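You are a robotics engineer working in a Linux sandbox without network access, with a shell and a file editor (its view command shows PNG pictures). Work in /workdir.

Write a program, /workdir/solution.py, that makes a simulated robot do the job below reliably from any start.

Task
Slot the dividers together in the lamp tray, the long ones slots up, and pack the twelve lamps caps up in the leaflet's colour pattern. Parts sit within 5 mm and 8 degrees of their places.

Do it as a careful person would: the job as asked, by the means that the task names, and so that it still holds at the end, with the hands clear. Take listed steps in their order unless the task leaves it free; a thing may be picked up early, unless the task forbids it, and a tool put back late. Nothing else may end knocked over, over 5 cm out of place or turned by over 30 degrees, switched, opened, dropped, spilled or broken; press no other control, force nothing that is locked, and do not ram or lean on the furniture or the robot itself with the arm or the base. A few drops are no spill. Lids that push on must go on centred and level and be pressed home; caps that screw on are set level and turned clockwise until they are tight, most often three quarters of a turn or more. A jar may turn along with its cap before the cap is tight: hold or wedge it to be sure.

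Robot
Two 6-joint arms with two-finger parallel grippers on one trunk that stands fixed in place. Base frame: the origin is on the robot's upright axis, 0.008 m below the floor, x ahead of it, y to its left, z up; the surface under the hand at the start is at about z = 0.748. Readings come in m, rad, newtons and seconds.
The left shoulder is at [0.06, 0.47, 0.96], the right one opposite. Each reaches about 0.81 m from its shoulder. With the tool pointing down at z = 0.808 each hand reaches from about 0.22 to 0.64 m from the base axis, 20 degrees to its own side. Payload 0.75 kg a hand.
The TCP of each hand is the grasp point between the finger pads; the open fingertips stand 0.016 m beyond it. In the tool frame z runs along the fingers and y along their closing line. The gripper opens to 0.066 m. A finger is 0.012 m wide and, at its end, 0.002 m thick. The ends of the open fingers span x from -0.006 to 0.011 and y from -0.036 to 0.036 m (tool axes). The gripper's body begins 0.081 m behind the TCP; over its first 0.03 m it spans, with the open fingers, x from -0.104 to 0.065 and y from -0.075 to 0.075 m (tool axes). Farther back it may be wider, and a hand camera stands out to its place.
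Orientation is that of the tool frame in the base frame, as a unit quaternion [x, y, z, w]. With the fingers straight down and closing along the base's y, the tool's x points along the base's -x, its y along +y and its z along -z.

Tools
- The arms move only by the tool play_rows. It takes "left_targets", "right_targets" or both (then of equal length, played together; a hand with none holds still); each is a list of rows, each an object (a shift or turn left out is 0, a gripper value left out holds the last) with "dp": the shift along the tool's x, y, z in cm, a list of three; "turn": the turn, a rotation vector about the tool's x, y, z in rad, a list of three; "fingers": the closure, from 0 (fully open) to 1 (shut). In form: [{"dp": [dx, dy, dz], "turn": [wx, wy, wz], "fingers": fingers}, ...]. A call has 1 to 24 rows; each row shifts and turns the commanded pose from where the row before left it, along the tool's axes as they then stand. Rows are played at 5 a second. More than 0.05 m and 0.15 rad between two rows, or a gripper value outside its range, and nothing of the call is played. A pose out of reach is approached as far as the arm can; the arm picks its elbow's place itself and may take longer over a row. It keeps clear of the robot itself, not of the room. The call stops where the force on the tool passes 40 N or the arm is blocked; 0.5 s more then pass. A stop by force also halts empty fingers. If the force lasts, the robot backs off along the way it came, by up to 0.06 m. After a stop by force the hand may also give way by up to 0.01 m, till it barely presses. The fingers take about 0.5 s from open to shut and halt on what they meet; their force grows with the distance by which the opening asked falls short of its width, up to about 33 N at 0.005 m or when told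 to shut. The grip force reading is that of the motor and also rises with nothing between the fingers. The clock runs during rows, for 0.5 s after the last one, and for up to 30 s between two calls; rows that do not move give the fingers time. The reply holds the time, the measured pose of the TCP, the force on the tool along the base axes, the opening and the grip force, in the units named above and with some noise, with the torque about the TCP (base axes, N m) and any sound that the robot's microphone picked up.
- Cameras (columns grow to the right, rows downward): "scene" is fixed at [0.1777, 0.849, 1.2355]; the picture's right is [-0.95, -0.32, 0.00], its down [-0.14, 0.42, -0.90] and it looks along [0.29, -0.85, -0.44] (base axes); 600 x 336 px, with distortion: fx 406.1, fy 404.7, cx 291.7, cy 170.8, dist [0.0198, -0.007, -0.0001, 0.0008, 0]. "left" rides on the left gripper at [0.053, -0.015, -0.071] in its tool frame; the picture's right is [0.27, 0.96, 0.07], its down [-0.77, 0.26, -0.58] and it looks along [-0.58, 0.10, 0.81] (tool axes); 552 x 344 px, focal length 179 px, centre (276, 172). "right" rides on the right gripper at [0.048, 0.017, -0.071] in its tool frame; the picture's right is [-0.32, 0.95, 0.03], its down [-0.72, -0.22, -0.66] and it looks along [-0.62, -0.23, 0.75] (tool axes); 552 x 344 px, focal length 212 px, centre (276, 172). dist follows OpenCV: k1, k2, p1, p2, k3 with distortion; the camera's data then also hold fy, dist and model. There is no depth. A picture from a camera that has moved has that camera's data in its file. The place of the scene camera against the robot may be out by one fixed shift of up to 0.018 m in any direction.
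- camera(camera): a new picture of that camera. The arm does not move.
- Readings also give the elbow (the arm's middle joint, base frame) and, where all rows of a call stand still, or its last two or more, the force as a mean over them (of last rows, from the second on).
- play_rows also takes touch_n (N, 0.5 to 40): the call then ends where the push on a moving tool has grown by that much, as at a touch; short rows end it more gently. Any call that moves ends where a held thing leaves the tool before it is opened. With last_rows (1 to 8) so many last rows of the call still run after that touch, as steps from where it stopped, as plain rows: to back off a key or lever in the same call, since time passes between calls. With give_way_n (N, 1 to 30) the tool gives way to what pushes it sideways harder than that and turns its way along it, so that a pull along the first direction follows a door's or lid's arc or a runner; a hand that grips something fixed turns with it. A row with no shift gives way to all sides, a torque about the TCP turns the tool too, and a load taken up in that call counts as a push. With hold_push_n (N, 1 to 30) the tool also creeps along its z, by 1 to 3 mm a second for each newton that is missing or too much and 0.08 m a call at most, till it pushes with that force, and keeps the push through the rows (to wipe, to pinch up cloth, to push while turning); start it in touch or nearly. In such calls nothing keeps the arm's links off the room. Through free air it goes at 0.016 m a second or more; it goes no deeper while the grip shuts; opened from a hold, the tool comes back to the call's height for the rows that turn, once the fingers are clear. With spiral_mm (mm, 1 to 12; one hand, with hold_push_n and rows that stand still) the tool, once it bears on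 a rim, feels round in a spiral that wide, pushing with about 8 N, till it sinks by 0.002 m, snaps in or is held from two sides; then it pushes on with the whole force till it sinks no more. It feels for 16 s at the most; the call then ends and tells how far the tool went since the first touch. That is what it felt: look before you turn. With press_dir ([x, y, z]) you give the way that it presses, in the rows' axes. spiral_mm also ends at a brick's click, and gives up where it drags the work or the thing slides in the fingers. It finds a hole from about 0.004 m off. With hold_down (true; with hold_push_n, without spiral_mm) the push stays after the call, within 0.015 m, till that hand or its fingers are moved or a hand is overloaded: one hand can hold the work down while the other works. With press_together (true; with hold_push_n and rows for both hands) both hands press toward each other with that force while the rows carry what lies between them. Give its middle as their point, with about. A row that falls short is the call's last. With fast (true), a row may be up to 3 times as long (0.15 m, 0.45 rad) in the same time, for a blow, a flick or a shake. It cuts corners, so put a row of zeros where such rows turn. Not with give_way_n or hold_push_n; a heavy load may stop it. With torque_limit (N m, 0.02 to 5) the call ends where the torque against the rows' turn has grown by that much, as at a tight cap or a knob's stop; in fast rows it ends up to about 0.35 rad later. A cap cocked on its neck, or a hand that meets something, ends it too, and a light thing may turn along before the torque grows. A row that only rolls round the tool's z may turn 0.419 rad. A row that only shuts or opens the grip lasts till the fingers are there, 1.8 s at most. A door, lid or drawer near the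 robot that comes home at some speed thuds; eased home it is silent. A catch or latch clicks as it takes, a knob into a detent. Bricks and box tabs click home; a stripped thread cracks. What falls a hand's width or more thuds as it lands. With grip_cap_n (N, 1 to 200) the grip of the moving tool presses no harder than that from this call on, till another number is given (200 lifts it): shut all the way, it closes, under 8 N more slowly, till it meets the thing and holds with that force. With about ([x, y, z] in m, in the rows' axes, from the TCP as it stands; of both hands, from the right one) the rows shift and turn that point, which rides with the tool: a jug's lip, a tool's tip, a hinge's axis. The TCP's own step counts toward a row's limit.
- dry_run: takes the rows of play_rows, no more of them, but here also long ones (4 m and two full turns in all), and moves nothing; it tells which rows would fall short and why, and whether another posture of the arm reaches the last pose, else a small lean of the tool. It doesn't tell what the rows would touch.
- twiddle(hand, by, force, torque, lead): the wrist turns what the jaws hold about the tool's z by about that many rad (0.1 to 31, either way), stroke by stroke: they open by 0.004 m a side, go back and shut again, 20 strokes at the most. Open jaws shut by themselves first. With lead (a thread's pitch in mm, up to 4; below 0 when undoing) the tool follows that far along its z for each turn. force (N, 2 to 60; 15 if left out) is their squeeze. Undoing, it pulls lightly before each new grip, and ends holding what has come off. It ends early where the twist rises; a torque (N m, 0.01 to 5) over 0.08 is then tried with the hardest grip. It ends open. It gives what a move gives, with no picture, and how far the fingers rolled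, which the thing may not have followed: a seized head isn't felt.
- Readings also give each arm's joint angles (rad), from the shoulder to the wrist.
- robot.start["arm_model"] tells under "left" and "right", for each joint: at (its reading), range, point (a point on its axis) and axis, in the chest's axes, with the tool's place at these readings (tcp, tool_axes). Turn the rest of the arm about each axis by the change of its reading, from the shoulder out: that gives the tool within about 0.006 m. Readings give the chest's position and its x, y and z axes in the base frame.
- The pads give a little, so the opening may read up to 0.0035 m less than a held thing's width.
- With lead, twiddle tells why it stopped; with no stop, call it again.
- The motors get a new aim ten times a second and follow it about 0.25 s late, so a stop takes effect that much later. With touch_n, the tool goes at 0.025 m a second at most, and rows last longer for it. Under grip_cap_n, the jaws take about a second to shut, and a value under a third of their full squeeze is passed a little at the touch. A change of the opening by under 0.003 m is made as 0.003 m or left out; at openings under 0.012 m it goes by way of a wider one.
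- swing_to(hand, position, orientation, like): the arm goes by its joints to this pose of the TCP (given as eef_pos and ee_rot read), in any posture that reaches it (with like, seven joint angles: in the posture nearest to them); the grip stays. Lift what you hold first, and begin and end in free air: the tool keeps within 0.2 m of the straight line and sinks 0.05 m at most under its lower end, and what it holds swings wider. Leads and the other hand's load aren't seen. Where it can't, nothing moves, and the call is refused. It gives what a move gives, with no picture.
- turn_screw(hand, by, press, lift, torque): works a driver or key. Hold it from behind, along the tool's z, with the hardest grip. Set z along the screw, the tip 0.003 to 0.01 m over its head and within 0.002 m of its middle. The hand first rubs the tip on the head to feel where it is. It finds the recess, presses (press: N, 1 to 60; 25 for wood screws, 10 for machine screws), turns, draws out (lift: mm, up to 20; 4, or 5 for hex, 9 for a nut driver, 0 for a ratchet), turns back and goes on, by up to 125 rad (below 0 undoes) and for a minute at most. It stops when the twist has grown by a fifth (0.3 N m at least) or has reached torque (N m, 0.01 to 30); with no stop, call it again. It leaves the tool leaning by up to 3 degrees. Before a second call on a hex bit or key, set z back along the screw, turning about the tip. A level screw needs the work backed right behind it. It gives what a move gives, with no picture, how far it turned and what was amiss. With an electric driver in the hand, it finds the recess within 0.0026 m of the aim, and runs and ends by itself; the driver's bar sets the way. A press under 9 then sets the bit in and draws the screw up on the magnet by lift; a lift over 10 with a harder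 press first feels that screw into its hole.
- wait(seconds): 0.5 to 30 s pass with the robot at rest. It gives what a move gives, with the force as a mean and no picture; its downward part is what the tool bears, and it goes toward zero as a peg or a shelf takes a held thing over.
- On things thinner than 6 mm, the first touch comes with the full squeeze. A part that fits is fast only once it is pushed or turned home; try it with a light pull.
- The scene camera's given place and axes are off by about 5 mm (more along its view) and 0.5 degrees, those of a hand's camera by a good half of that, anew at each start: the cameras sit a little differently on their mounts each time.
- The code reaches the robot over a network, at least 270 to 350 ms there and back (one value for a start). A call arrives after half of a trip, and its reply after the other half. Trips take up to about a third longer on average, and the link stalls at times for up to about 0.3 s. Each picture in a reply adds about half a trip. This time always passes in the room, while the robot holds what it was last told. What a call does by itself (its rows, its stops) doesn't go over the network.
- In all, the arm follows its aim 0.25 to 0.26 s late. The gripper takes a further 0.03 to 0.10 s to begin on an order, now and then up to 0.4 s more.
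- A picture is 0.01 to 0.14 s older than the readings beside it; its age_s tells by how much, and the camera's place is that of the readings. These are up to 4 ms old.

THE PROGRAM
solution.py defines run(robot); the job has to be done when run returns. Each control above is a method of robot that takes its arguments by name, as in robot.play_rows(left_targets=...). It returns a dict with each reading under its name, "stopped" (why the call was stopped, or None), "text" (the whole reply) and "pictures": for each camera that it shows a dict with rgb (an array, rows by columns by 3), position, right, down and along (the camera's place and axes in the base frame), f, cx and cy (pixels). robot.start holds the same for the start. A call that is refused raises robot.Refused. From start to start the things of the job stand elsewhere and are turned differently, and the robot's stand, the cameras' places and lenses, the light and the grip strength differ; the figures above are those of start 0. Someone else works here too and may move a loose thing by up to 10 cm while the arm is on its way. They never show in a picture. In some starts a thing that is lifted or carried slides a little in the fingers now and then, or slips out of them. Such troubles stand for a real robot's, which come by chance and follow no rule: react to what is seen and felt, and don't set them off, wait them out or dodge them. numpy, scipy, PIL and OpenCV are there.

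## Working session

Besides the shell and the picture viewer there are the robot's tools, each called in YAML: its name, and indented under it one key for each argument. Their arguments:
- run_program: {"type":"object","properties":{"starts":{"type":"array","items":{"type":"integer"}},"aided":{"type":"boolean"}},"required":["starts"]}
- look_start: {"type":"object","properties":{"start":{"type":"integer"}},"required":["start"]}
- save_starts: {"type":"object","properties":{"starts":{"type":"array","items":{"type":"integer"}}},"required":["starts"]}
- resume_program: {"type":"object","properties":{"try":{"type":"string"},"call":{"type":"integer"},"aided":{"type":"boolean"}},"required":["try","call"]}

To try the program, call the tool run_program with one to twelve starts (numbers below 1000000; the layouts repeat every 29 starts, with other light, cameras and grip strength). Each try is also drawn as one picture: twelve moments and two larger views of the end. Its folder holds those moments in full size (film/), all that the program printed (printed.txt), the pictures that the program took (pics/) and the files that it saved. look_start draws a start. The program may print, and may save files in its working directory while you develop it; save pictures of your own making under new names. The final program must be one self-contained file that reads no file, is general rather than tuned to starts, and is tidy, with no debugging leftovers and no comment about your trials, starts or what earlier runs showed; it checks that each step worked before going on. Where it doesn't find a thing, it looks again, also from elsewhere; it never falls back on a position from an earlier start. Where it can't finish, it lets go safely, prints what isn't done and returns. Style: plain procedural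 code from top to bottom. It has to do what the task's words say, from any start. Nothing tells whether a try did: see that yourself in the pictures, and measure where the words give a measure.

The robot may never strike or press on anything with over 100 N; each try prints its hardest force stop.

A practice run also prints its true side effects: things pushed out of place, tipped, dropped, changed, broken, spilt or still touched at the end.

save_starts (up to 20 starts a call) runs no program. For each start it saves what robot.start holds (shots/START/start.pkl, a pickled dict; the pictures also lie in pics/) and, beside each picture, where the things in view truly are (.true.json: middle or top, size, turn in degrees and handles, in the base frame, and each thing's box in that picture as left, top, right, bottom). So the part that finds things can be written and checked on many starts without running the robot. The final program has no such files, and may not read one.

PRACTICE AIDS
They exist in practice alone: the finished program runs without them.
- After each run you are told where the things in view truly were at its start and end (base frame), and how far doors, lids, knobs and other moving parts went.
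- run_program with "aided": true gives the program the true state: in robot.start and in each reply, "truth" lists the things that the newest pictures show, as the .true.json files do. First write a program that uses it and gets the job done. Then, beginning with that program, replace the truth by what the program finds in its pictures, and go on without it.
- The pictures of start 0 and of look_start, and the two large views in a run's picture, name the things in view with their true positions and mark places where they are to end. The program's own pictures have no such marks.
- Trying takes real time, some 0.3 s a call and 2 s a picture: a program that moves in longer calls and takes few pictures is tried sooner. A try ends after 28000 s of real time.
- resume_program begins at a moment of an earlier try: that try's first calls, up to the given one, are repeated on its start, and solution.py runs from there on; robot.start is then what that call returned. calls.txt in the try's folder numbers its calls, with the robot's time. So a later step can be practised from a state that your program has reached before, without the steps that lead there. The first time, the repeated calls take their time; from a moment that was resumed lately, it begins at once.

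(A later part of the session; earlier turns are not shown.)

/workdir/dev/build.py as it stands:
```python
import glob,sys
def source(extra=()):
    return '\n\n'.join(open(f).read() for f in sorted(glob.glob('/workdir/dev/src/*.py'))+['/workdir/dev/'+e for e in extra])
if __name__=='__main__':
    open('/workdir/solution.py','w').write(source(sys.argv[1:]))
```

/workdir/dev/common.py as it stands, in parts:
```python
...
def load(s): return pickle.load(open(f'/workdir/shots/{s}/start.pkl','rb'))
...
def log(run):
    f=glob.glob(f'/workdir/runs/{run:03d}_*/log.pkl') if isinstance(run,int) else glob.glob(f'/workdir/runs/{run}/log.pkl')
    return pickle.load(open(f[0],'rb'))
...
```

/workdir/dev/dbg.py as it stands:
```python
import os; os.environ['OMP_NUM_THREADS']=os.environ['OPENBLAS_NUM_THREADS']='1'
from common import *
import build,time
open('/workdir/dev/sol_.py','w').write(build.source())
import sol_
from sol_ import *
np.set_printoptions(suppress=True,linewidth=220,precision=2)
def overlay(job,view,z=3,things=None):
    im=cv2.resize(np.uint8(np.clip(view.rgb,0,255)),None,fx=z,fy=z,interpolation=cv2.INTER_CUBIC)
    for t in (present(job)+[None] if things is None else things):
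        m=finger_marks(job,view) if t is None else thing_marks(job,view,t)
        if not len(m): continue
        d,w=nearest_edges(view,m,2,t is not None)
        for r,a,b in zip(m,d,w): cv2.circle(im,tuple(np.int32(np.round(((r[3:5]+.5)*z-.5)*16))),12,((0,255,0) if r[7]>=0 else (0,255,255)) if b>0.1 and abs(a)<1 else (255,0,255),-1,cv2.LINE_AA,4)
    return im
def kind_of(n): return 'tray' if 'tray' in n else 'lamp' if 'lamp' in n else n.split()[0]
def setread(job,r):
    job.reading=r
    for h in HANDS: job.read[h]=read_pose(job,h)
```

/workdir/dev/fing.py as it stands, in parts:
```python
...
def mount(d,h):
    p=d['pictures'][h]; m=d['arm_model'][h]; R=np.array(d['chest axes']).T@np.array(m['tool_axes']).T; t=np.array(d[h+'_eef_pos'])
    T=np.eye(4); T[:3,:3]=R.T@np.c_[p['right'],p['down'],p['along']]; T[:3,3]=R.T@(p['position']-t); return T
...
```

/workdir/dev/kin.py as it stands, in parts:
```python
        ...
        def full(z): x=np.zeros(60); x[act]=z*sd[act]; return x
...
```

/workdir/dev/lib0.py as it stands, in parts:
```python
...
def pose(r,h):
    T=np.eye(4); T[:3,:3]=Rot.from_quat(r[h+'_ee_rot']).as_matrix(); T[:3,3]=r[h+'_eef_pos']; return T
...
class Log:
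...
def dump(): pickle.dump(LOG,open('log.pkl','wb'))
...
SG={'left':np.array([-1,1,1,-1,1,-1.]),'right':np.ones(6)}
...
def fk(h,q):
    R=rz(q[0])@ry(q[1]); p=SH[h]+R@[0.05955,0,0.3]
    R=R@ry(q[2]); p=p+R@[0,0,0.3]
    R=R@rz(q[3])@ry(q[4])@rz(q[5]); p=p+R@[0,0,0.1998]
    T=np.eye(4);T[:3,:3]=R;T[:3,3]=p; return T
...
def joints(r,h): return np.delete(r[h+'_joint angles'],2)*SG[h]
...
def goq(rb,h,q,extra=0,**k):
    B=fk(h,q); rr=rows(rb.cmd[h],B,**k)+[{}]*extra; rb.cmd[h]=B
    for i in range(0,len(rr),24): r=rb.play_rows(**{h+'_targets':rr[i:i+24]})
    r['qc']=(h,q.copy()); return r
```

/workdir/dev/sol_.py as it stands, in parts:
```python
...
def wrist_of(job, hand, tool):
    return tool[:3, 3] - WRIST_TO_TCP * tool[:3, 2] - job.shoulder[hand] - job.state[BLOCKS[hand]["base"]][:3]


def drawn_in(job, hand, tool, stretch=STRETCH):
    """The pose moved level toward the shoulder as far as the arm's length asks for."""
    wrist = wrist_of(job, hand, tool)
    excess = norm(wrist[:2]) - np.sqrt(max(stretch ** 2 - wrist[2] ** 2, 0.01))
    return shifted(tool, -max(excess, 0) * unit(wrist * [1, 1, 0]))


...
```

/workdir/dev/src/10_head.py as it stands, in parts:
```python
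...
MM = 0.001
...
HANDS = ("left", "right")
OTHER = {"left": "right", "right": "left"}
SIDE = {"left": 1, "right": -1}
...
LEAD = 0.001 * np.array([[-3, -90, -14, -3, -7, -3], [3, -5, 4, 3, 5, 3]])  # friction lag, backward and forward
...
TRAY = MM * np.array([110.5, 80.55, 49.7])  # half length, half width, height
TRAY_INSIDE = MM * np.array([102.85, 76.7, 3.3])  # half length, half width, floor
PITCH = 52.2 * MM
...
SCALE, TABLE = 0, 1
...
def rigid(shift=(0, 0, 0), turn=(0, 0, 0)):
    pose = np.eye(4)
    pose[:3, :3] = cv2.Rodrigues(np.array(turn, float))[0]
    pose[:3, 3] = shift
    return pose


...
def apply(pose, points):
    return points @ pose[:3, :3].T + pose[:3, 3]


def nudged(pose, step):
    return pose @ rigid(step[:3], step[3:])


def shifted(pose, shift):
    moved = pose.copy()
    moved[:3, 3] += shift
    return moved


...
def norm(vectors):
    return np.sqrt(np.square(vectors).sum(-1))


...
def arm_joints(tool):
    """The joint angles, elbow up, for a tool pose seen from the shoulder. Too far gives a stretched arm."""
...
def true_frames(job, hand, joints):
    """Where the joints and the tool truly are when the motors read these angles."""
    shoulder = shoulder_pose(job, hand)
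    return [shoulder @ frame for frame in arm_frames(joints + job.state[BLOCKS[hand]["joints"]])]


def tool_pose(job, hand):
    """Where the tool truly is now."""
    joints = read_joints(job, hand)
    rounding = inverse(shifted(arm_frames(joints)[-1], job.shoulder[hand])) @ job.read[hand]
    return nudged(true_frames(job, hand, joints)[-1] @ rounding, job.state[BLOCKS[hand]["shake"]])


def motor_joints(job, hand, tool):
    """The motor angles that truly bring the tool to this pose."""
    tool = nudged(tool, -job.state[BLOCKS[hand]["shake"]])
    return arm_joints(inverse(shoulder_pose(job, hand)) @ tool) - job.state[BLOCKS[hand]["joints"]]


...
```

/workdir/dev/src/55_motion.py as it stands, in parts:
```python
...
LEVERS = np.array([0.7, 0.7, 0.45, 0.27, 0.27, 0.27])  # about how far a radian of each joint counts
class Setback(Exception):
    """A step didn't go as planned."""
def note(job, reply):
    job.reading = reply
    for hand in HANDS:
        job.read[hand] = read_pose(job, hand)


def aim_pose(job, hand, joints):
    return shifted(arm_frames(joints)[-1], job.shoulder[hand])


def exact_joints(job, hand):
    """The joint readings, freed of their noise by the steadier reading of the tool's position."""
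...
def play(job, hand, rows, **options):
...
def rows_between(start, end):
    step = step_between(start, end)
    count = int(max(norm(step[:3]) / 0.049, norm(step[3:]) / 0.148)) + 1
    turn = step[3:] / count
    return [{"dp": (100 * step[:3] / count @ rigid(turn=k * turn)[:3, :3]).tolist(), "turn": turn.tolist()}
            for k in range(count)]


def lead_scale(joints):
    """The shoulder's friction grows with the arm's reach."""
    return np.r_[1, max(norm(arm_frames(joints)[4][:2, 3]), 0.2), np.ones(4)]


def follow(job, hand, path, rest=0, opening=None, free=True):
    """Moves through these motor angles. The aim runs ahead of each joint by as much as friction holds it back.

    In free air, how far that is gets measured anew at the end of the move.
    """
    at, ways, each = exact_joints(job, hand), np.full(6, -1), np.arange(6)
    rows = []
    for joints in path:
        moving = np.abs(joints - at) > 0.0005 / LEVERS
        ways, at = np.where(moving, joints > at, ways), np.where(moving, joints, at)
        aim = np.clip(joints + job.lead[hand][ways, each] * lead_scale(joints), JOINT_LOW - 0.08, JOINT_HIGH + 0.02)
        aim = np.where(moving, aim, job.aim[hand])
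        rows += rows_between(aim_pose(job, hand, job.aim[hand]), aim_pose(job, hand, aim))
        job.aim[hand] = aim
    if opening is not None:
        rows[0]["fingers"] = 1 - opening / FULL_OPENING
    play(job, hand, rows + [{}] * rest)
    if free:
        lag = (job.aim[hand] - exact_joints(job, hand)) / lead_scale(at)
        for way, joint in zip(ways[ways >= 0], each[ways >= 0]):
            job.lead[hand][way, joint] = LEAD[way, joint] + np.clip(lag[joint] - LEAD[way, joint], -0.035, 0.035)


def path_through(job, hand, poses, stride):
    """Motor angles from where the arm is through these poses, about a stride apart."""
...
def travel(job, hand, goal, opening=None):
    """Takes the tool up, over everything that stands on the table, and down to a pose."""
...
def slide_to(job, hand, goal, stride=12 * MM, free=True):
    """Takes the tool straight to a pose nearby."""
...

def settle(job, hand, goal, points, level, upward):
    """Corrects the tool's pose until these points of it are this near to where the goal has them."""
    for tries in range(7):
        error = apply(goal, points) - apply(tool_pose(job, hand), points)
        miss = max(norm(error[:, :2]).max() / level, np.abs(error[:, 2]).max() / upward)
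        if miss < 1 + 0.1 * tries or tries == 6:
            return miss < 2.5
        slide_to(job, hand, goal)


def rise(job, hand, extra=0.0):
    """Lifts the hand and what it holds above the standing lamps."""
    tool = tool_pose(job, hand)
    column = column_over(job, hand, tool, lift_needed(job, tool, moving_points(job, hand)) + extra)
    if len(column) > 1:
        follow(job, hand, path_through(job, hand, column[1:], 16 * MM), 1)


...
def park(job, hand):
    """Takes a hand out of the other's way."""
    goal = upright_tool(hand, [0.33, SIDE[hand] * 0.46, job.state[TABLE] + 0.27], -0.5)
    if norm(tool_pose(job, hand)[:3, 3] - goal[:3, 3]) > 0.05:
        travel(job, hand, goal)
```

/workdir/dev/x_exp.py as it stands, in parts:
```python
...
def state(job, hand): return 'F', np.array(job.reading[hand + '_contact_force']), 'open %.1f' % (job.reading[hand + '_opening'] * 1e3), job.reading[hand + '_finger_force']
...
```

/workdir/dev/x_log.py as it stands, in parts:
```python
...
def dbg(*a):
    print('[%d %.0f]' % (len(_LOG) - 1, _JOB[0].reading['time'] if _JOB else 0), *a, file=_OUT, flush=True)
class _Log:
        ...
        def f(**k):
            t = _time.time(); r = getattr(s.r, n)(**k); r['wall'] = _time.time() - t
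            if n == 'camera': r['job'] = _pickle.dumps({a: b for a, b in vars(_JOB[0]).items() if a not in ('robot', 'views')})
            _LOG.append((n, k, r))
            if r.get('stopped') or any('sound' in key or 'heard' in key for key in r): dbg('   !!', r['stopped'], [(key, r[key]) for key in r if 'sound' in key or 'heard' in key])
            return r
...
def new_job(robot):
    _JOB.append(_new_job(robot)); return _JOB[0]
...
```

View /workdir/view/a.png

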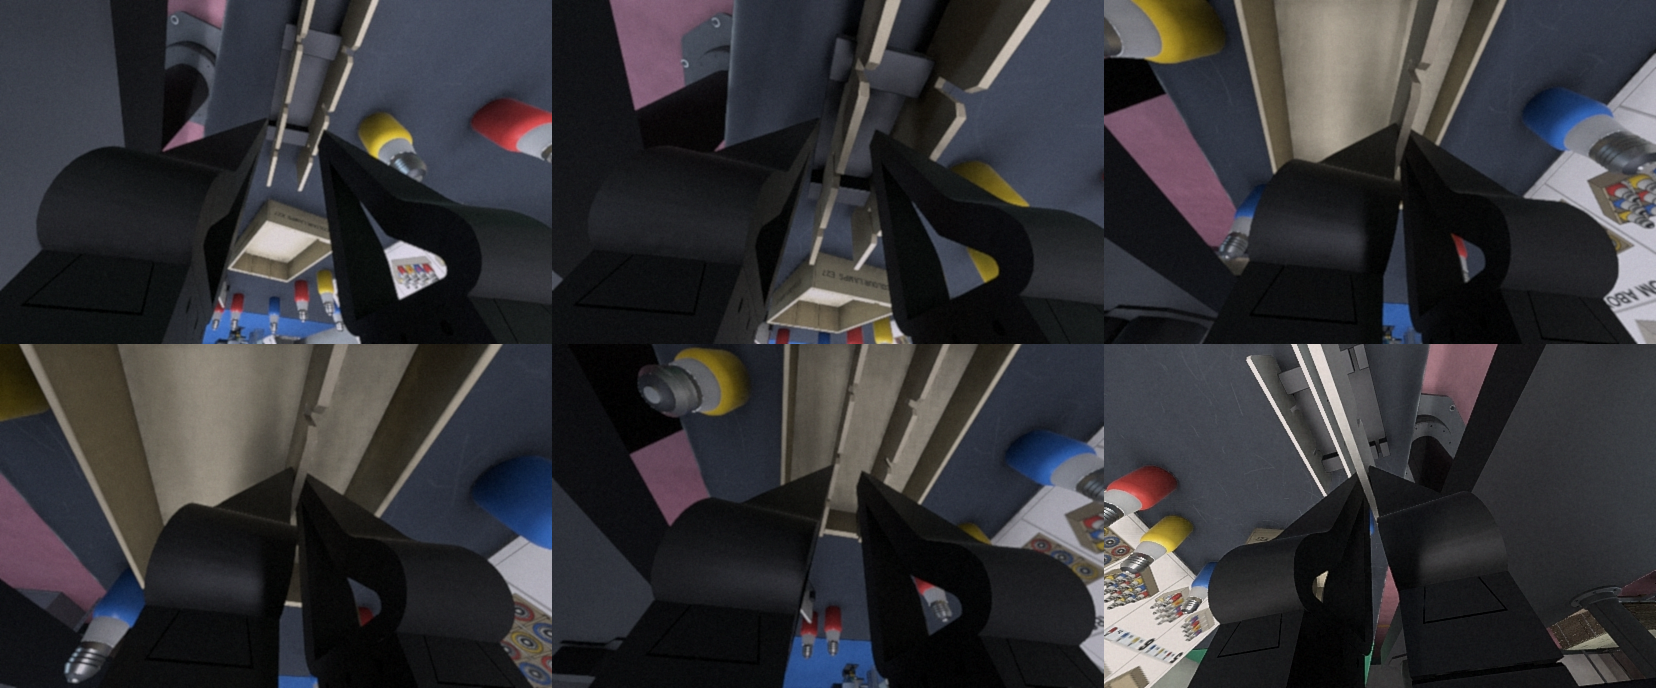

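```bash
cd /workdir/dev; cat > jl.py <<'E'
from dbg import *
import sys
np.set_printoptions(precision=0,linewidth=220,formatter={'float':lambda x:'%5.0f'%x})
def aims(L):
    job=new_job(SimpleNamespace(start=L[0][2])); A={h:aim_pose(job,h,job.aim[h]) for h in HANDS}; out=[]
    for i,(n,k,r) in enumerate(L):
        h=None; seq=[]
        if n=='swing_to': h=k['hand']; A[h]=rigid(k['position'],Rotation.from_quat(k['orientation']).as_rotvec())
        if n=='play_rows':
            h='left' if 'left_targets' in k else 'right'
            for row in k[h+'_targets']: A[h]=A[h]@rigid(np.array(row.get('dp',[0,0,0]))/100,row.get('turn',[0,0,0])); seq.append(arm_joints(shifted(A[h],-job.shoulder[h])))
        if h:
            setread(job,r); out.append(SimpleNamespace(i=i,h=h,aim=arm_joints(shifted(A[h],-job.shoulder[h])),q=exact_joints(job,h),A=A[h],R=job.read[h],n=len(k.get(h+'_targets',[])),seq=np.array(seq),r=r))
    return out
if __name__=='__main__':
    O=aims(log(int(sys.argv[1]) if sys.argv[1].isdigit() else sys.argv[1]))
    for a,b in zip(sys.argv[2::2],sys.argv[3::2]):
        S=[o for o in O if int(a)<=o.i<=int(b)]; q0=S[1].q; p0=S[1].R[:3,3]; print(S[0].h,q0*1e3)
        for o in S: print(o.i,'%2d'%o.n,'aim',(o.aim-q0)*1e3,'q',(o.q-q0)*1e3,'lag',(o.aim-o.q)*1e3,'p',(o.R[:3,3]-p0)*1e4)
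E
python3 jl.py 10 110 124 28 40 83 92
```

```text
right [ 1086   931   776  -154  1372  1171]
110 18 aim [    2   -38  -182    -2   196   -31] q [   -0   -36  -156     2   188   -38] lag [    2    -2   -26    -4     8     7] p [   -6   -21   674]
112  7 aim [    2   -17    18    -7   -16    13] q [    0     0     0     0     0     0] lag [    2   -17    18    -7   -16    13] p [    0     0     0]
114  2 aim [   -8   -58    29    -9   -19    18] q [   -6    -2    24    -1   -15    12] lag [   -2   -56     6    -9    -5     6] p [   17   -40   -59]
115  2 aim [    0   -70   -15    -9     4     1] q [   -3   -20     2    -3     1     2] lag [    3   -50   -17    -6     3    -1] p [   25     1   112]
116  2 aim [    1   -31    17    -9    -9    10] q [   -2   -20    11    -5    -1     2] lag [    3   -11     6    -4    -7     8] p [   18   -12    88]
117  2 aim [    1   -25    17     3   -11    13] q [   -2   -16    17    -1    -3    12] lag [    3    -8     0     4    -8     1] p [    2   -20    44]
118  2 aim [    1   -23    -6     3   -11     3] q [   -1   -14     8     2   -10     5] lag [    3    -8   -14     1    -1    -2] p [   10    11    60]
119  2 aim [    1   -23    18   -11    -0     3] q [   -1   -14    34   -10    -8     4] lag [    2    -8   -16    -1     8    -1] p [   -1   -56   -18]
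120  5 aim [    1     7    41    -2   -85    19] q [   -0    19    38    -3   -75    11] lag [    2   -12     3     1    -9     8] p [   18    29  -218]
122  5 aim [    1    29    60   -10  -126    27] q [    4    25    57   -12  -118    26] lag [   -3     5     3     2    -8     1] p [   18    62  -302]
124  5 aim [   -3    44    73   -16  -155    33] q [    4    21    67   -12  -144    28] lag [   -6    23     6    -4   -11     5] p [   34    89  -307]
left [ -825   896   807   -19  1456   768]
28 12 aim [    1   -14  -204    -0   203    -2] q [   -2     2  -210     2   213    -4] lag [    3   -16     5    -2   -10     2] p [    1   -13   619]
30  7 aim [   -1   -10     4    -1    -4    -2] q [    0     0     0     0     0     0] lag [   -1   -10     4    -1    -4    -2] p [    0     0     0]
32  2 aim [   -5    -5     2    -1    -5    -0] q [   -3    -0     4     0    -6     0] lag [   -2    -5    -2    -1     1    -0] p [  -10   -14   -10]
33  2 aim [   -6     0    -5    -1     5    -3] q [   -3     7     4    -0    -0    -2] lag [   -3    -6    -9    -1     5    -1] p [  -25    -2   -48]
34  2 aim [   -6   -38   -12    -1    10    -3] q [   -4     7     1     0     6    -2] lag [   -2   -45   -14    -1     3    -1] p [  -33     1   -42]
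35  2 aim [   -6   -40   -17    -1    -0    -3] q [   -4     7    -9     0     7    -2] lag [   -2   -46    -8    -1    -7    -1] p [  -17   -16   -11]
36  6 aim [   -6    28    46    -1   -78    -3] q [   -5    46    39    -0   -63    -2] lag [   -1   -17     7    -1   -15    -1] p [  -38     0  -374]
38  3 aim [  -10    45    75    -1  -123    -8] q [   -6    60    61     0  -110    -2] lag [   -4   -15    14    -1   -13    -6] p [  -33   -13  -522]
40  3 aim [  -12    71    53     4  -133    -9] q [  -10    84    52     5  -124    -5] lag [   -2   -13     1    -1    -9    -4] p [  -30   -32  -633]
right [  913   898   809    10  1424 -2168]
83 12 aim [   -3     2  -236     9   232   -19] q [   -6    11  -216     6   224   -21] lag [    3    -9   -20     3     8     2] p [   18   -16   584]
85  6 aim [    1    -2   -10     1     2     1] q [    0     0     0     0     0     0] lag [    1    -2   -10     1     2     1] p [    0     0     0]
87  2 aim [   -8     6   -35     1    22   -10] q [   -4    10   -11     0    13   -12] lag [   -3    -4   -25     1     9     2] p [   13   -23   -24]
88  2 aim [   -1   -46   -40     1    22   -10] q [   -1    -4   -24     2    16   -10] lag [    0   -42   -16    -1     7    -0] p [   21    21    96]
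89  2 aim [   -1     4   -25     1    22   -10] q [   -1    12   -23     0    21   -10] lag [   -1    -8    -2     1     2    -0] p [    4     0     1]
90  6 aim [   -5    29    30     1   -60   -10] q [   -1    29    40     0   -61   -12] lag [   -4    -1   -10     1     1     2] p [   -2   -13  -285]
92  4 aim [   -5    49    53     1  -103    -9] q [   -1    56    51     0   -98   -12] lag [   -4    -8     2     1    -6     3] p [    0    -8  -471]
```

```bash
cd /workdir; cat dev/lib0.py > solution.py; cat >> solution.py <<'E'
def run(robot):
    np.set_printoptions(linewidth=220,formatter={'float':lambda x:'%6.1f'%x})
    rb=Log(robot); h='right'; out=open('out.txt','w')
    q=np.array([0.9,0.7,0.776,-0.15,1.5,1.17]); T=fk(h,q); d=np.array([.03,.08,.05,.03,.03,.03])
    def show(n,r): print(n,'%.1f'%r['time'],(joints(r,h)-q)*1e3,(pose(r,h)-T)[:3,3]*1e3,np.array(r[h+'_contact_force']),file=out)
    def swing(q):
        T=fk(h,q); rb.cmd[h]=T
        return rb.swing_to(hand=h,position=T[:3,3].tolist(),orientation=Rot.from_matrix(T[:3,:3]).as_quat().tolist(),like=np.insert(q*SG[h],2,0).tolist())
    try:
        for i in range(5): swing(q-d*(1+.1*i)); show('swing',swing(q))
        for i in range(3): show('still',rb.play_rows(right_targets=[{}]))
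        for i in range(6): show('tiny ',rb.play_rows(right_targets=[{'dp':[0,0,0.002*(-1)**i]}]))
        for i in range(4): goq(rb,h,q-d); show('same ',goq(rb,h,q,1,step=.015))
        for i in range(4): goq(rb,h,q-d*(1.1+.1*i)); show('other',goq(rb,h,q,1,step=.015))
        for i in range(4): goq(rb,h,q-d*(1.1+.1*i)); show('slow ',goq(rb,h,q,1,step=.006))
        swing(q-d)
        for i in range(10): show('swing+%d'%(2*i),swing(q+.002*i))
    finally: dump(); out.close()
E
```

```text
(no output)
```

run_program:
  starts: [8]
  aided: true

```text
start 8: the program ran to its end; ended at 84 s after 54 calls; force stops 0; side effects: none; picture: runs/011_start8/film.png
truly, at the start (base frame, m): lamp tray middle [0.414, 0.033, 0.765], turned -93.0 degrees; long divider middle [0.29, 0.318, 0.773], turned -77.0 degrees; long divider middle [0.328, 0.327, 0.773], turned -77.0 degrees; short divider middle [0.29, -0.288, 0.773], turned 111.0 degrees; short divider middle [0.327, -0.274, 0.773], turned 111.0 degrees; short divider middle [0.364, -0.259, 0.773], turned 111.0 degrees; red lamp middle [0.392, -0.415, 0.791], turned 86.0 degrees; blue lamp middle [0.744, -0.227, 0.791], turned -180.0 degrees; yellow lamp middle [0.602, -0.079, 0.791], turned 177.0 degrees; red lamp middle [0.445, -0.379, 0.791], turned -167.0 degrees; blue lamp middle [0.291, -0.126, 0.791], turned -14.0 degrees; yellow lamp middle [0.411, 0.323, 0.791], turned 91.0 degrees; red lamp middle [0.522, 0.392, 0.791], turned -13.0 degrees; blue lamp middle [0.596, 0.051, 0.791], turned 175.0 degrees; yellow lamp middle [0.281, 0.071, 0.791], turned -142.0 degrees; red lamp middle [0.58, -0.17, 0.791], turned -32.0 degrees
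truly, at the end (base frame, m): lamp tray middle [0.414, 0.033, 0.765], turned -93.0 degrees; long divider middle [0.29, 0.318, 0.773], turned -77.0 degrees; long divider middle [0.328, 0.327, 0.773], turned -77.0 degrees; short divider middle [0.29, -0.288, 0.773], turned 111.0 degrees; short divider middle [0.327, -0.274, 0.773], turned 111.0 degrees; short divider middle [0.364, -0.259, 0.773], turned 111.0 degrees; red lamp middle [0.392, -0.415, 0.791], turned 86.0 degrees; blue lamp middle [0.744, -0.227, 0.791], turned -180.0 degrees; yellow lamp middle [0.602, -0.079, 0.791], turned 177.0 degrees; red lamp middle [0.445, -0.379, 0.791], turned -167.0 degrees; blue lamp middle [0.291, -0.126, 0.791], turned -14.0 degrees; yellow lamp middle [0.411, 0.323, 0.791], turned 91.0 degrees; red lamp middle [0.522, 0.392, 0.791], turned -13.0 degrees; blue lamp middle [0.596, 0.051, 0.791], turned 175.0 degrees; yellow lamp middle [0.281, 0.071, 0.791], turned -142.0 degrees; red lamp middle [0.58, -0.17, 0.791], turned -32.0 degrees
```

```bash
cd /workdir; cat runs/011*/out.txt
```

```text
swing 2.8 [  -3.0    5.0    1.0   -2.0   -6.0   -4.0] [   2.1   -0.2   -2.2] [   2.6    2.8    4.3]
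swing 5.1 [  -3.0    3.0    1.0    0.0   -8.0   -6.0] [   2.1   -0.2   -2.4] [   3.3    3.0    4.4]
swing 7.4 [  -3.0    5.0    1.0    0.0   -3.0   -6.0] [   2.1   -0.9   -2.6] [   3.7    3.9    6.2]
swing 9.7 [  -3.0    3.0    1.0    0.0   -8.0   -6.0] [   2.7   -0.3   -2.1] [   3.6    3.7    5.3]
swing 12.0 [  -3.0    7.0   -5.0   -2.0   -3.0   -4.0] [   2.0   -0.2   -2.0] [   2.8    3.4    4.9]
still 13.0 [  -1.0    7.0    1.0   -2.0   -3.0   -4.0] [   1.4   -0.4   -3.7] [   3.7    4.2    5.9]
still 14.1 [  -1.0    7.0    1.0   -2.0   -3.0   -4.0] [   1.4   -0.4   -3.7] [   3.9    3.9    5.5]
still 15.1 [  -1.0    7.0    1.0   -2.0   -3.0   -4.0] [   1.4   -0.4   -3.7] [   3.7    3.5    5.0]
tiny  16.1 [  -1.0    7.0    1.0   -2.0   -3.0   -4.0] [   1.4   -0.4   -3.7] [   4.1    3.6    5.3]
tiny  17.2 [  -1.0    7.0    1.0   -2.0   -3.0   -4.0] [   1.4   -0.4   -3.7] [   4.4    3.7    4.8]
tiny  18.3 [  -1.0    7.0    1.0   -2.0   -3.0   -4.0] [   1.4   -0.4   -3.7] [   4.5    4.1    5.3]
tiny  19.3 [  -1.0    7.0    1.0   -2.0   -3.0   -4.0] [   1.4   -0.4   -3.7] [   4.7    4.2    5.5]
tiny  20.4 [  -1.0    7.0    1.0   -2.0   -3.0   -4.0] [   1.4   -0.4   -3.7] [   5.0    3.5    5.8]
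tiny  21.4 [  -1.0    7.0    1.0   -2.0   -3.0   -4.0] [   1.4   -0.4   -3.7] [   4.8    4.1    6.0]
same  24.7 [  -5.0    3.0    8.0    2.0   -6.0   -4.0] [   1.6   -1.1   -3.6] [   3.5    3.6    6.0]
same  27.9 [  -5.0   10.0   -3.0    2.0   -4.0   -4.0] [   2.5   -0.3   -4.6] [   4.1    4.5    5.9]
same  31.2 [  -3.0    9.0   -5.0   -2.0   -1.0   -6.0] [   2.1   -0.6   -3.0] [   1.9    2.7    5.6]
same  34.5 [  -3.0   16.0  -22.0   -2.0    8.0   -6.0] [   3.1    0.7   -1.8] [   1.7    1.1    4.7]
other 38.0 [  -3.0    7.0   -5.0    0.0   -1.0   -4.0] [   2.0   -0.2   -2.6] [   4.9    3.8    6.3]
other 41.9 [  -5.0    5.0   -5.0    2.0   -1.0   -2.0] [   2.3   -1.0   -1.8] [   2.4    1.2    3.9]
other 45.9 [  -5.0   10.0    4.0   -2.0    1.0   -2.0] [   1.9   -1.9   -6.6] [ -11.7  -14.9   -4.5]
other 49.7 [  -5.0    7.0   -1.0    2.0    1.0   -6.0] [   2.0   -1.4   -3.2] [   0.7   -0.5    3.6]
slow  54.7 [  -1.0   10.0    1.0   -2.0    3.0   -2.0] [   0.6   -0.7   -5.6] [  -1.5   -2.5    0.9]
slow  60.2 [  -5.0    3.0    1.0   -4.0   -3.0   -1.0] [   2.5   -1.5   -1.9] [   3.7    2.5    4.9]
slow  65.9 [  -3.0    5.0   -3.0   -4.0   -1.0   -1.0] [   2.5   -1.2   -2.2] [   4.0    3.5    5.2]
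slow  71.8 [  -3.0    3.0    8.0   -4.0   -1.0    3.0] [   0.9   -2.0   -4.3] [  -7.0  -10.3   -1.3]
swing+0 74.0 [  -5.0    2.0    4.0    0.0   -4.0   -4.0] [   1.8   -1.4   -2.6] [   4.3    3.3    4.9]
swing+2 75.1 [   1.0    9.0    9.0    0.0   -3.0   -1.0] [  -0.7   -0.6   -8.0] [  -6.4   -9.0   -0.9]
swing+4 76.1 [   1.0   10.0    9.0    5.0   -1.0    1.0] [  -1.7   -0.2   -8.4] [  -1.5   -2.0    2.6]
swing+6 77.2 [   4.0   12.0    9.0    5.0    3.0    3.0] [  -3.6    0.8   -9.8] [  -1.5   -2.5    2.1]
swing+8 78.2 [   4.0   16.0    9.0   10.0    4.0    3.0] [  -4.4    1.3  -11.7] [  -1.1   -2.0    2.8]
swing+10 79.2 [   8.0   21.0   16.0   10.0   11.0    5.0] [  -7.5    0.1  -17.4] [ -13.4  -19.2   -4.9]
swing+12 80.3 [  11.0   21.0   16.0   10.0   11.0    8.0] [  -8.8    1.6  -17.4] [   3.1    2.5    5.2]
swing+14 81.3 [  11.0   21.0   16.0   16.0   11.0    8.0] [  -9.9    2.2  -17.8] [  -0.9   -1.9    3.2]
swing+16 82.3 [  15.0   23.0   16.0   16.0   13.0   12.0] [ -11.9    3.1  -19.4] [  -1.7   -3.3    2.2]
swing+18 83.3 [  16.0   24.0   27.0   17.0   13.0   13.0] [ -13.8    2.5  -22.8] [  -4.3   -6.2    0.2]
```

```bash
cd /workdir/dev; cat > tctl.py <<'E'
from dbg import *
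import sys
rng=np.random.default_rng(1); S0=load(0); h='right'
class Fake:
    def __init__(s,job,q):
        s.job=job; s.q=q.copy(); s.A=aim_pose(job,h,q); s.n=np.zeros(6); s.calls=0; s.trace=[]
        s.lag=LEAD*lead_scale(q)+rng.normal(size=(2,6))*[.7,5,3,1.5,2,1]*np.array(1e-3); s.lag[1]=np.maximum(s.lag[1],s.lag[0]+.002)
    def reply(s):
        T=aim_pose(s.job,h,s.q); r=dict(S0); r.update({'right_eef_pos':T[:3,3].round(4),'right_ee_rot':Rotation.from_matrix(T[:3,:3]).as_quat().round(3),'right_joint angles':np.insert(s.q+rng.normal(size=6)*5e-4,2,0).round(3),'stopped':None,'text':''}); return r
    def play_rows(s,right_targets):
        s.calls+=1; rows=[r for r in right_targets if 'dp' in r]; n0=s.n; s.n=rng.normal(size=6)*np.r_[[.5e-3]*3,[2.3e-3]*3]
        lag=s.lag+rng.normal(size=(2,6))*[.5,2,1.5,.7,1,.7]*np.array(1e-3)
        for i,r in enumerate(rows):
            s.A=s.A@rigid(np.array(r['dp'])/100,r['turn']); a=arm_joints(shifted(nudged(s.A,n0+(s.n-n0)*(i+1)/len(rows)),-s.job.shoulder[h]))
            s.q=np.minimum(np.maximum(s.q,a-lag[1]),a-lag[0]); s.trace.append(aim_pose(s.job,h,s.q))
        return s.reply()
def follow2(job,hand,path,gain,centre):
    at, ways, each = exact_joints(job, hand), np.full(6, -1), np.arange(6); rows=[]
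    for joints in path:
        moving = np.abs(joints - at) > 0.0004 / LEVERS
        ways, at = np.where(moving, joints > at, ways), np.where(moving, joints, at)
        lead=np.vstack([job.lead[hand],job.lead[hand].mean(0)])[ways,each]*lead_scale(at)
        aim = at+lead if centre else np.where(ways>=0,at+lead,job.aim[hand])
        rows += rows_between(aim_pose(job, hand, job.aim[hand]), aim_pose(job, hand, aim)); job.aim[hand] = aim
    play(job, hand, rows)
    lag = (job.aim[hand] - exact_joints(job, hand)) / lead_scale(at)
    for way, joint in zip(ways[ways >= 0], each[ways >= 0]): job.lead[hand][way, joint] += gain*(lag[joint]-job.lead[hand][way,joint])
def steer(job,goal,pt,mode):
    q=exact_joints(job,h); F=true_frames(job,h,q); T=F[-1]; p=apply(T,pt)
    if mode==0: return motor_joints(job,h,goal)
    ax=np.array([f[:3,a] for f,a in zip(F,(2,1,1,2,1,2))]); J=np.c_[np.cross(ax,p-np.array([f[:3,3] for f in F[:6]])),ax].T
    w=np.array([1/.3e-3,1/.3e-3,1/3e-3,1/.015,1/.015,1/.005]); d=motor_joints(job,h,goal)-q; best=None
    for heavy in ([],[1],[2],[1,2]):
        u=[0,3,4,5]+heavy; x=np.zeros(6); x[u]=np.linalg.lstsq(J[:,u]*w[:,None],J@d*w,rcond=None)[0]
        c=np.square(J@(x-d)*w).sum()+mode*len(heavy)+mode*(x[1]<0)
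        if best is None or c<best[0]: best=c,x
    return q+best[1]
def trial(dist,tilt,mode,gain,centre):
    job=new_job(SimpleNamespace(start=S0)); G=rigid([0,0,0],.9*Z)@rigid(turn=(np.pi-tilt)*Y); G[2,3]=.80
    w=wrist_of(job,h,shifted(G,.066*Z)); G[:2,3]+=np.array([np.cos(.9),np.sin(.9)])*np.sqrt(dist**2-w[2]**2)-w[:2]; pt=G[:3,:3].T@[0,0,-.05]
    q=motor_joints(job,h,drawn_in(job,h,shifted(G,.13*Z))); job.robot=rb=Fake(job,q); job.aim[h]=q; note(job,rb.reply())
    err=lambda:apply(tool_pose(job,h),pt)-apply(G,pt)
    follow2(job,h,path_through(job,h,[shifted(G,.066*Z)],.012),gain,centre)
    def go(z): follow2(job,h,np.linspace(exact_joints(job,h),steer(job,shifted(G,z*Z),pt,mode),3)[1:],gain,centre)
    for k in range(5):
        e=err()
        if norm(e[:2])<1.3e-3*(1+.15*k): break
        go(np.clip(e[2],.062,.072))
    n=rb.calls-1; e0=norm(err()[:2]); rb.trace=[]
    while err()[2]>.015: go(err()[2]-.012)
    tr=np.array([apply(T,pt)-apply(G,pt) for T in rb.trace])[::-1]
    return n,e0*1e3,*(np.interp(z,tr[:,2],norm(tr[:,:2]))*1e3 for z in(.052,.028))
for dist,tilt in((.5,0),(.58,0),(.595,0),(.58,.7)):
  for mode,gain,centre in((0,1,0),(0,.3,0),(0,.3,1),(1,.3,1),(1,.3,0),(1,.15,1),(.3,.3,1)):
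    R=np.array([trial(dist,tilt,mode,gain,centre) for _ in range(250)]); print(dist,tilt,(mode,gain,centre),R.mean(0),np.percentile(R,95,axis=0))
E
python3 tctl.py
```

```text
0.5 0 (0, 1, 0) [0.64 0.72 1.08 1.09] [2.   1.32 2.61 2.54]
0.5 0 (0, 0.3, 0) [0.57 0.71 1.11 1.03] [2.   1.29 2.45 2.4 ]
0.5 0 (0, 0.3, 1) [0.62 0.67 1.22 1.01] [2.   1.32 2.56 2.22]
0.5 0 (1, 0.3, 1) [0.57 0.69 1.12 1.23] [2.   1.35 2.21 2.62]
0.5 0 (1, 0.3, 0) [0.66 0.72 1.08 1.3 ] [2.   1.36 2.28 2.86]
0.5 0 (1, 0.15, 1) [0.5  0.67 1.14 1.28] [2.   1.28 2.53 2.75]
0.5 0 (0.3, 0.3, 1) [0.52 0.71 1.12 1.06] [2.   1.33 2.45 2.46]
0.58 0 (0, 1, 0) [0.51 0.74 1.01 1.24] [2.   1.38 2.35 3.02]
0.58 0 (0, 0.3, 0) [0.47 0.69 1.01 0.95] [2.   1.35 2.37 2.08]
0.58 0 (0, 0.3, 1) [0.59 0.7  1.04 0.99] [2.   1.32 2.4  2.13]
0.58 0 (1, 0.3, 1) [0.46 0.66 1.16 1.32] [2.   1.25 2.73 2.81]
0.58 0 (1, 0.3, 0) [0.65 0.67 1.08 1.34] [2.   1.28 2.36 3.17]
0.58 0 (1, 0.15, 1) [0.52 0.68 1.22 1.18] [2.   1.31 2.54 2.43]
0.58 0 (0.3, 0.3, 1) [0.49 0.69 1.23 1.37] [2.   1.33 2.7  3.05]
0.595 0 (0, 1, 0) [0.57 0.69 1.16 1.21] [2.   1.36 2.89 2.7 ]
0.595 0 (0, 0.3, 0) [0.49 0.67 1.01 1.01] [2.   1.27 2.14 2.12]
0.595 0 (0, 0.3, 1) [0.56 0.72 1.08 1.03] [2.   1.28 2.35 2.47]
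0.595 0 (1, 0.3, 1) [0.42 0.69 1.23 1.44] [2.   1.33 2.59 3.29]
0.595 0 (1, 0.3, 0) [0.72 0.7  1.15 1.43] [3.   1.45 2.61 3.15]
0.595 0 (1, 0.15, 1) [0.36 0.71 1.27 1.46] [1.   1.27 2.68 3.14]
0.595 0 (0.3, 0.3, 1) [0.42 0.66 1.21 1.31] [2.   1.25 2.53 2.9 ]
0.58 0.7 (0, 1, 0) [0.57 0.74 1.07 1.43] [3.   1.3  2.21 3.37]
0.58 0.7 (0, 0.3, 0) [0.56 0.71 1.03 0.99] [2.   1.28 2.08 1.92]
0.58 0.7 (0, 0.3, 1) [0.47 0.74 1.06 1.08] [2.   1.36 2.13 2.08]
0.58 0.7 (1, 0.3, 1) [0.41 0.65 1.16 1.37] [2.   1.27 2.42 2.78]
0.58 0.7 (1, 0.3, 0) [0.62 0.75 1.18 1.34] [2.55 1.43 2.25 2.61]
0.58 0.7 (1, 0.15, 1) [0.44 0.7  1.21 1.34] [2.   1.26 2.54 2.51]
0.58 0.7 (0.3, 0.3, 1) [0.45 0.71 1.2  1.21] [2.   1.27 2.38 2.29]
```

```bash
cd /workdir/dev; python3 - <<'E'
p='src/55_motion.py'; s=open(p).read()
s=s.replace('''            job.lead[hand][way, joint] = LEAD[way, joint] + np.clip(lag[joint] - LEAD[way, joint], -0.035, 0.035)''','''            job.lead[hand][way, joint] += 0.25 * np.clip(lag[joint] - job.lead[hand][way, joint], -0.015, 0.015)''')
s=s.replace("In free air, how far that is gets measured anew at the end of the move.","In free air, the lag that is left at the end of the move refines that figure.")
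a=s.index('def settle'); b=s.index('def rise')
s=s[:a]+'''def settle(job, hand, goal, points, level, upward):
    """Corrects the tool's pose until these points of it are this near to where the goal has them."""
    for tries in range(8):
        error = apply(tool_pose(job, hand), points) - apply(goal, points)
        height = error[:, 2].mean()
        miss = max(norm(error[:, :2]).max() / level, abs(height) / upward)
        if miss < 1 + 0.12 * tries:
            return
        slide_to(job, hand, shifted(goal, np.clip(height, -upward / 3, upward / 3) * Z))
    raise Setback(f"the {hand} hand doesn't get to its place")


'''+s[b:]
open(p,'w').write(s)
p='src/10_head.py'; s=open(p).read()
s=s.replace("[102.85, 76.7, 3.3]","[102.85, 76.7, 3.8]")
open(p,'w').write(s)
E
cat > x_survey.py <<'E'
SIGHT = 0.25
SURVEY = (  # point looked at, heading, angle from straight down, distance
    (0.36, 0.28, 0.0, 0.2, 0.42), (0.42, 0.12, -0.45, 0.35, 0.42), (0.66, 0.08, -0.2, 0.75, 0.48),
    (0.62, 0.40, 0.1, 0.45, 0.42), (0.40, 0.50, 1.0, 0.25, 0.40), (0.46, 0.16, -1.3, 0.5, 0.38), (0.34, 0.32, -2.4, 0.3, 0.32))
def viewing_pose(job, hand, point, heading, slant, distance):
    tool = rigid(turn=heading * Z) @ rigid(turn=(np.pi + SIGHT - slant) * Y)
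    sight = apply(tool, np.array([-np.sin(SIGHT), 0, np.cos(SIGHT)]))
    return shifted(tool, point - distance * sight - apply(tool, job.mount[hand][:3, 3]))
def run(robot):
    job = new_job(robot)
    for hand in HANDS:
        park(job, OTHER[hand])
        for x, y, a, s, d in SURVEY:
            T = viewing_pose(job, hand, np.array([x, SIDE[hand] * y, job.state[TABLE]]), SIDE[hand] * a, s, d)
            dbg(T[:3, 3] * 1e3, norm(wrist_of(job, hand, T)), motor_joints(job, hand, T))
            travel(job, hand, drawn_in(job, hand, T, 0.58), 4 * MM); robot.camera(camera=hand)
E
python3 build.py x_survey.py x_log.py
```

```text
(no output)
```

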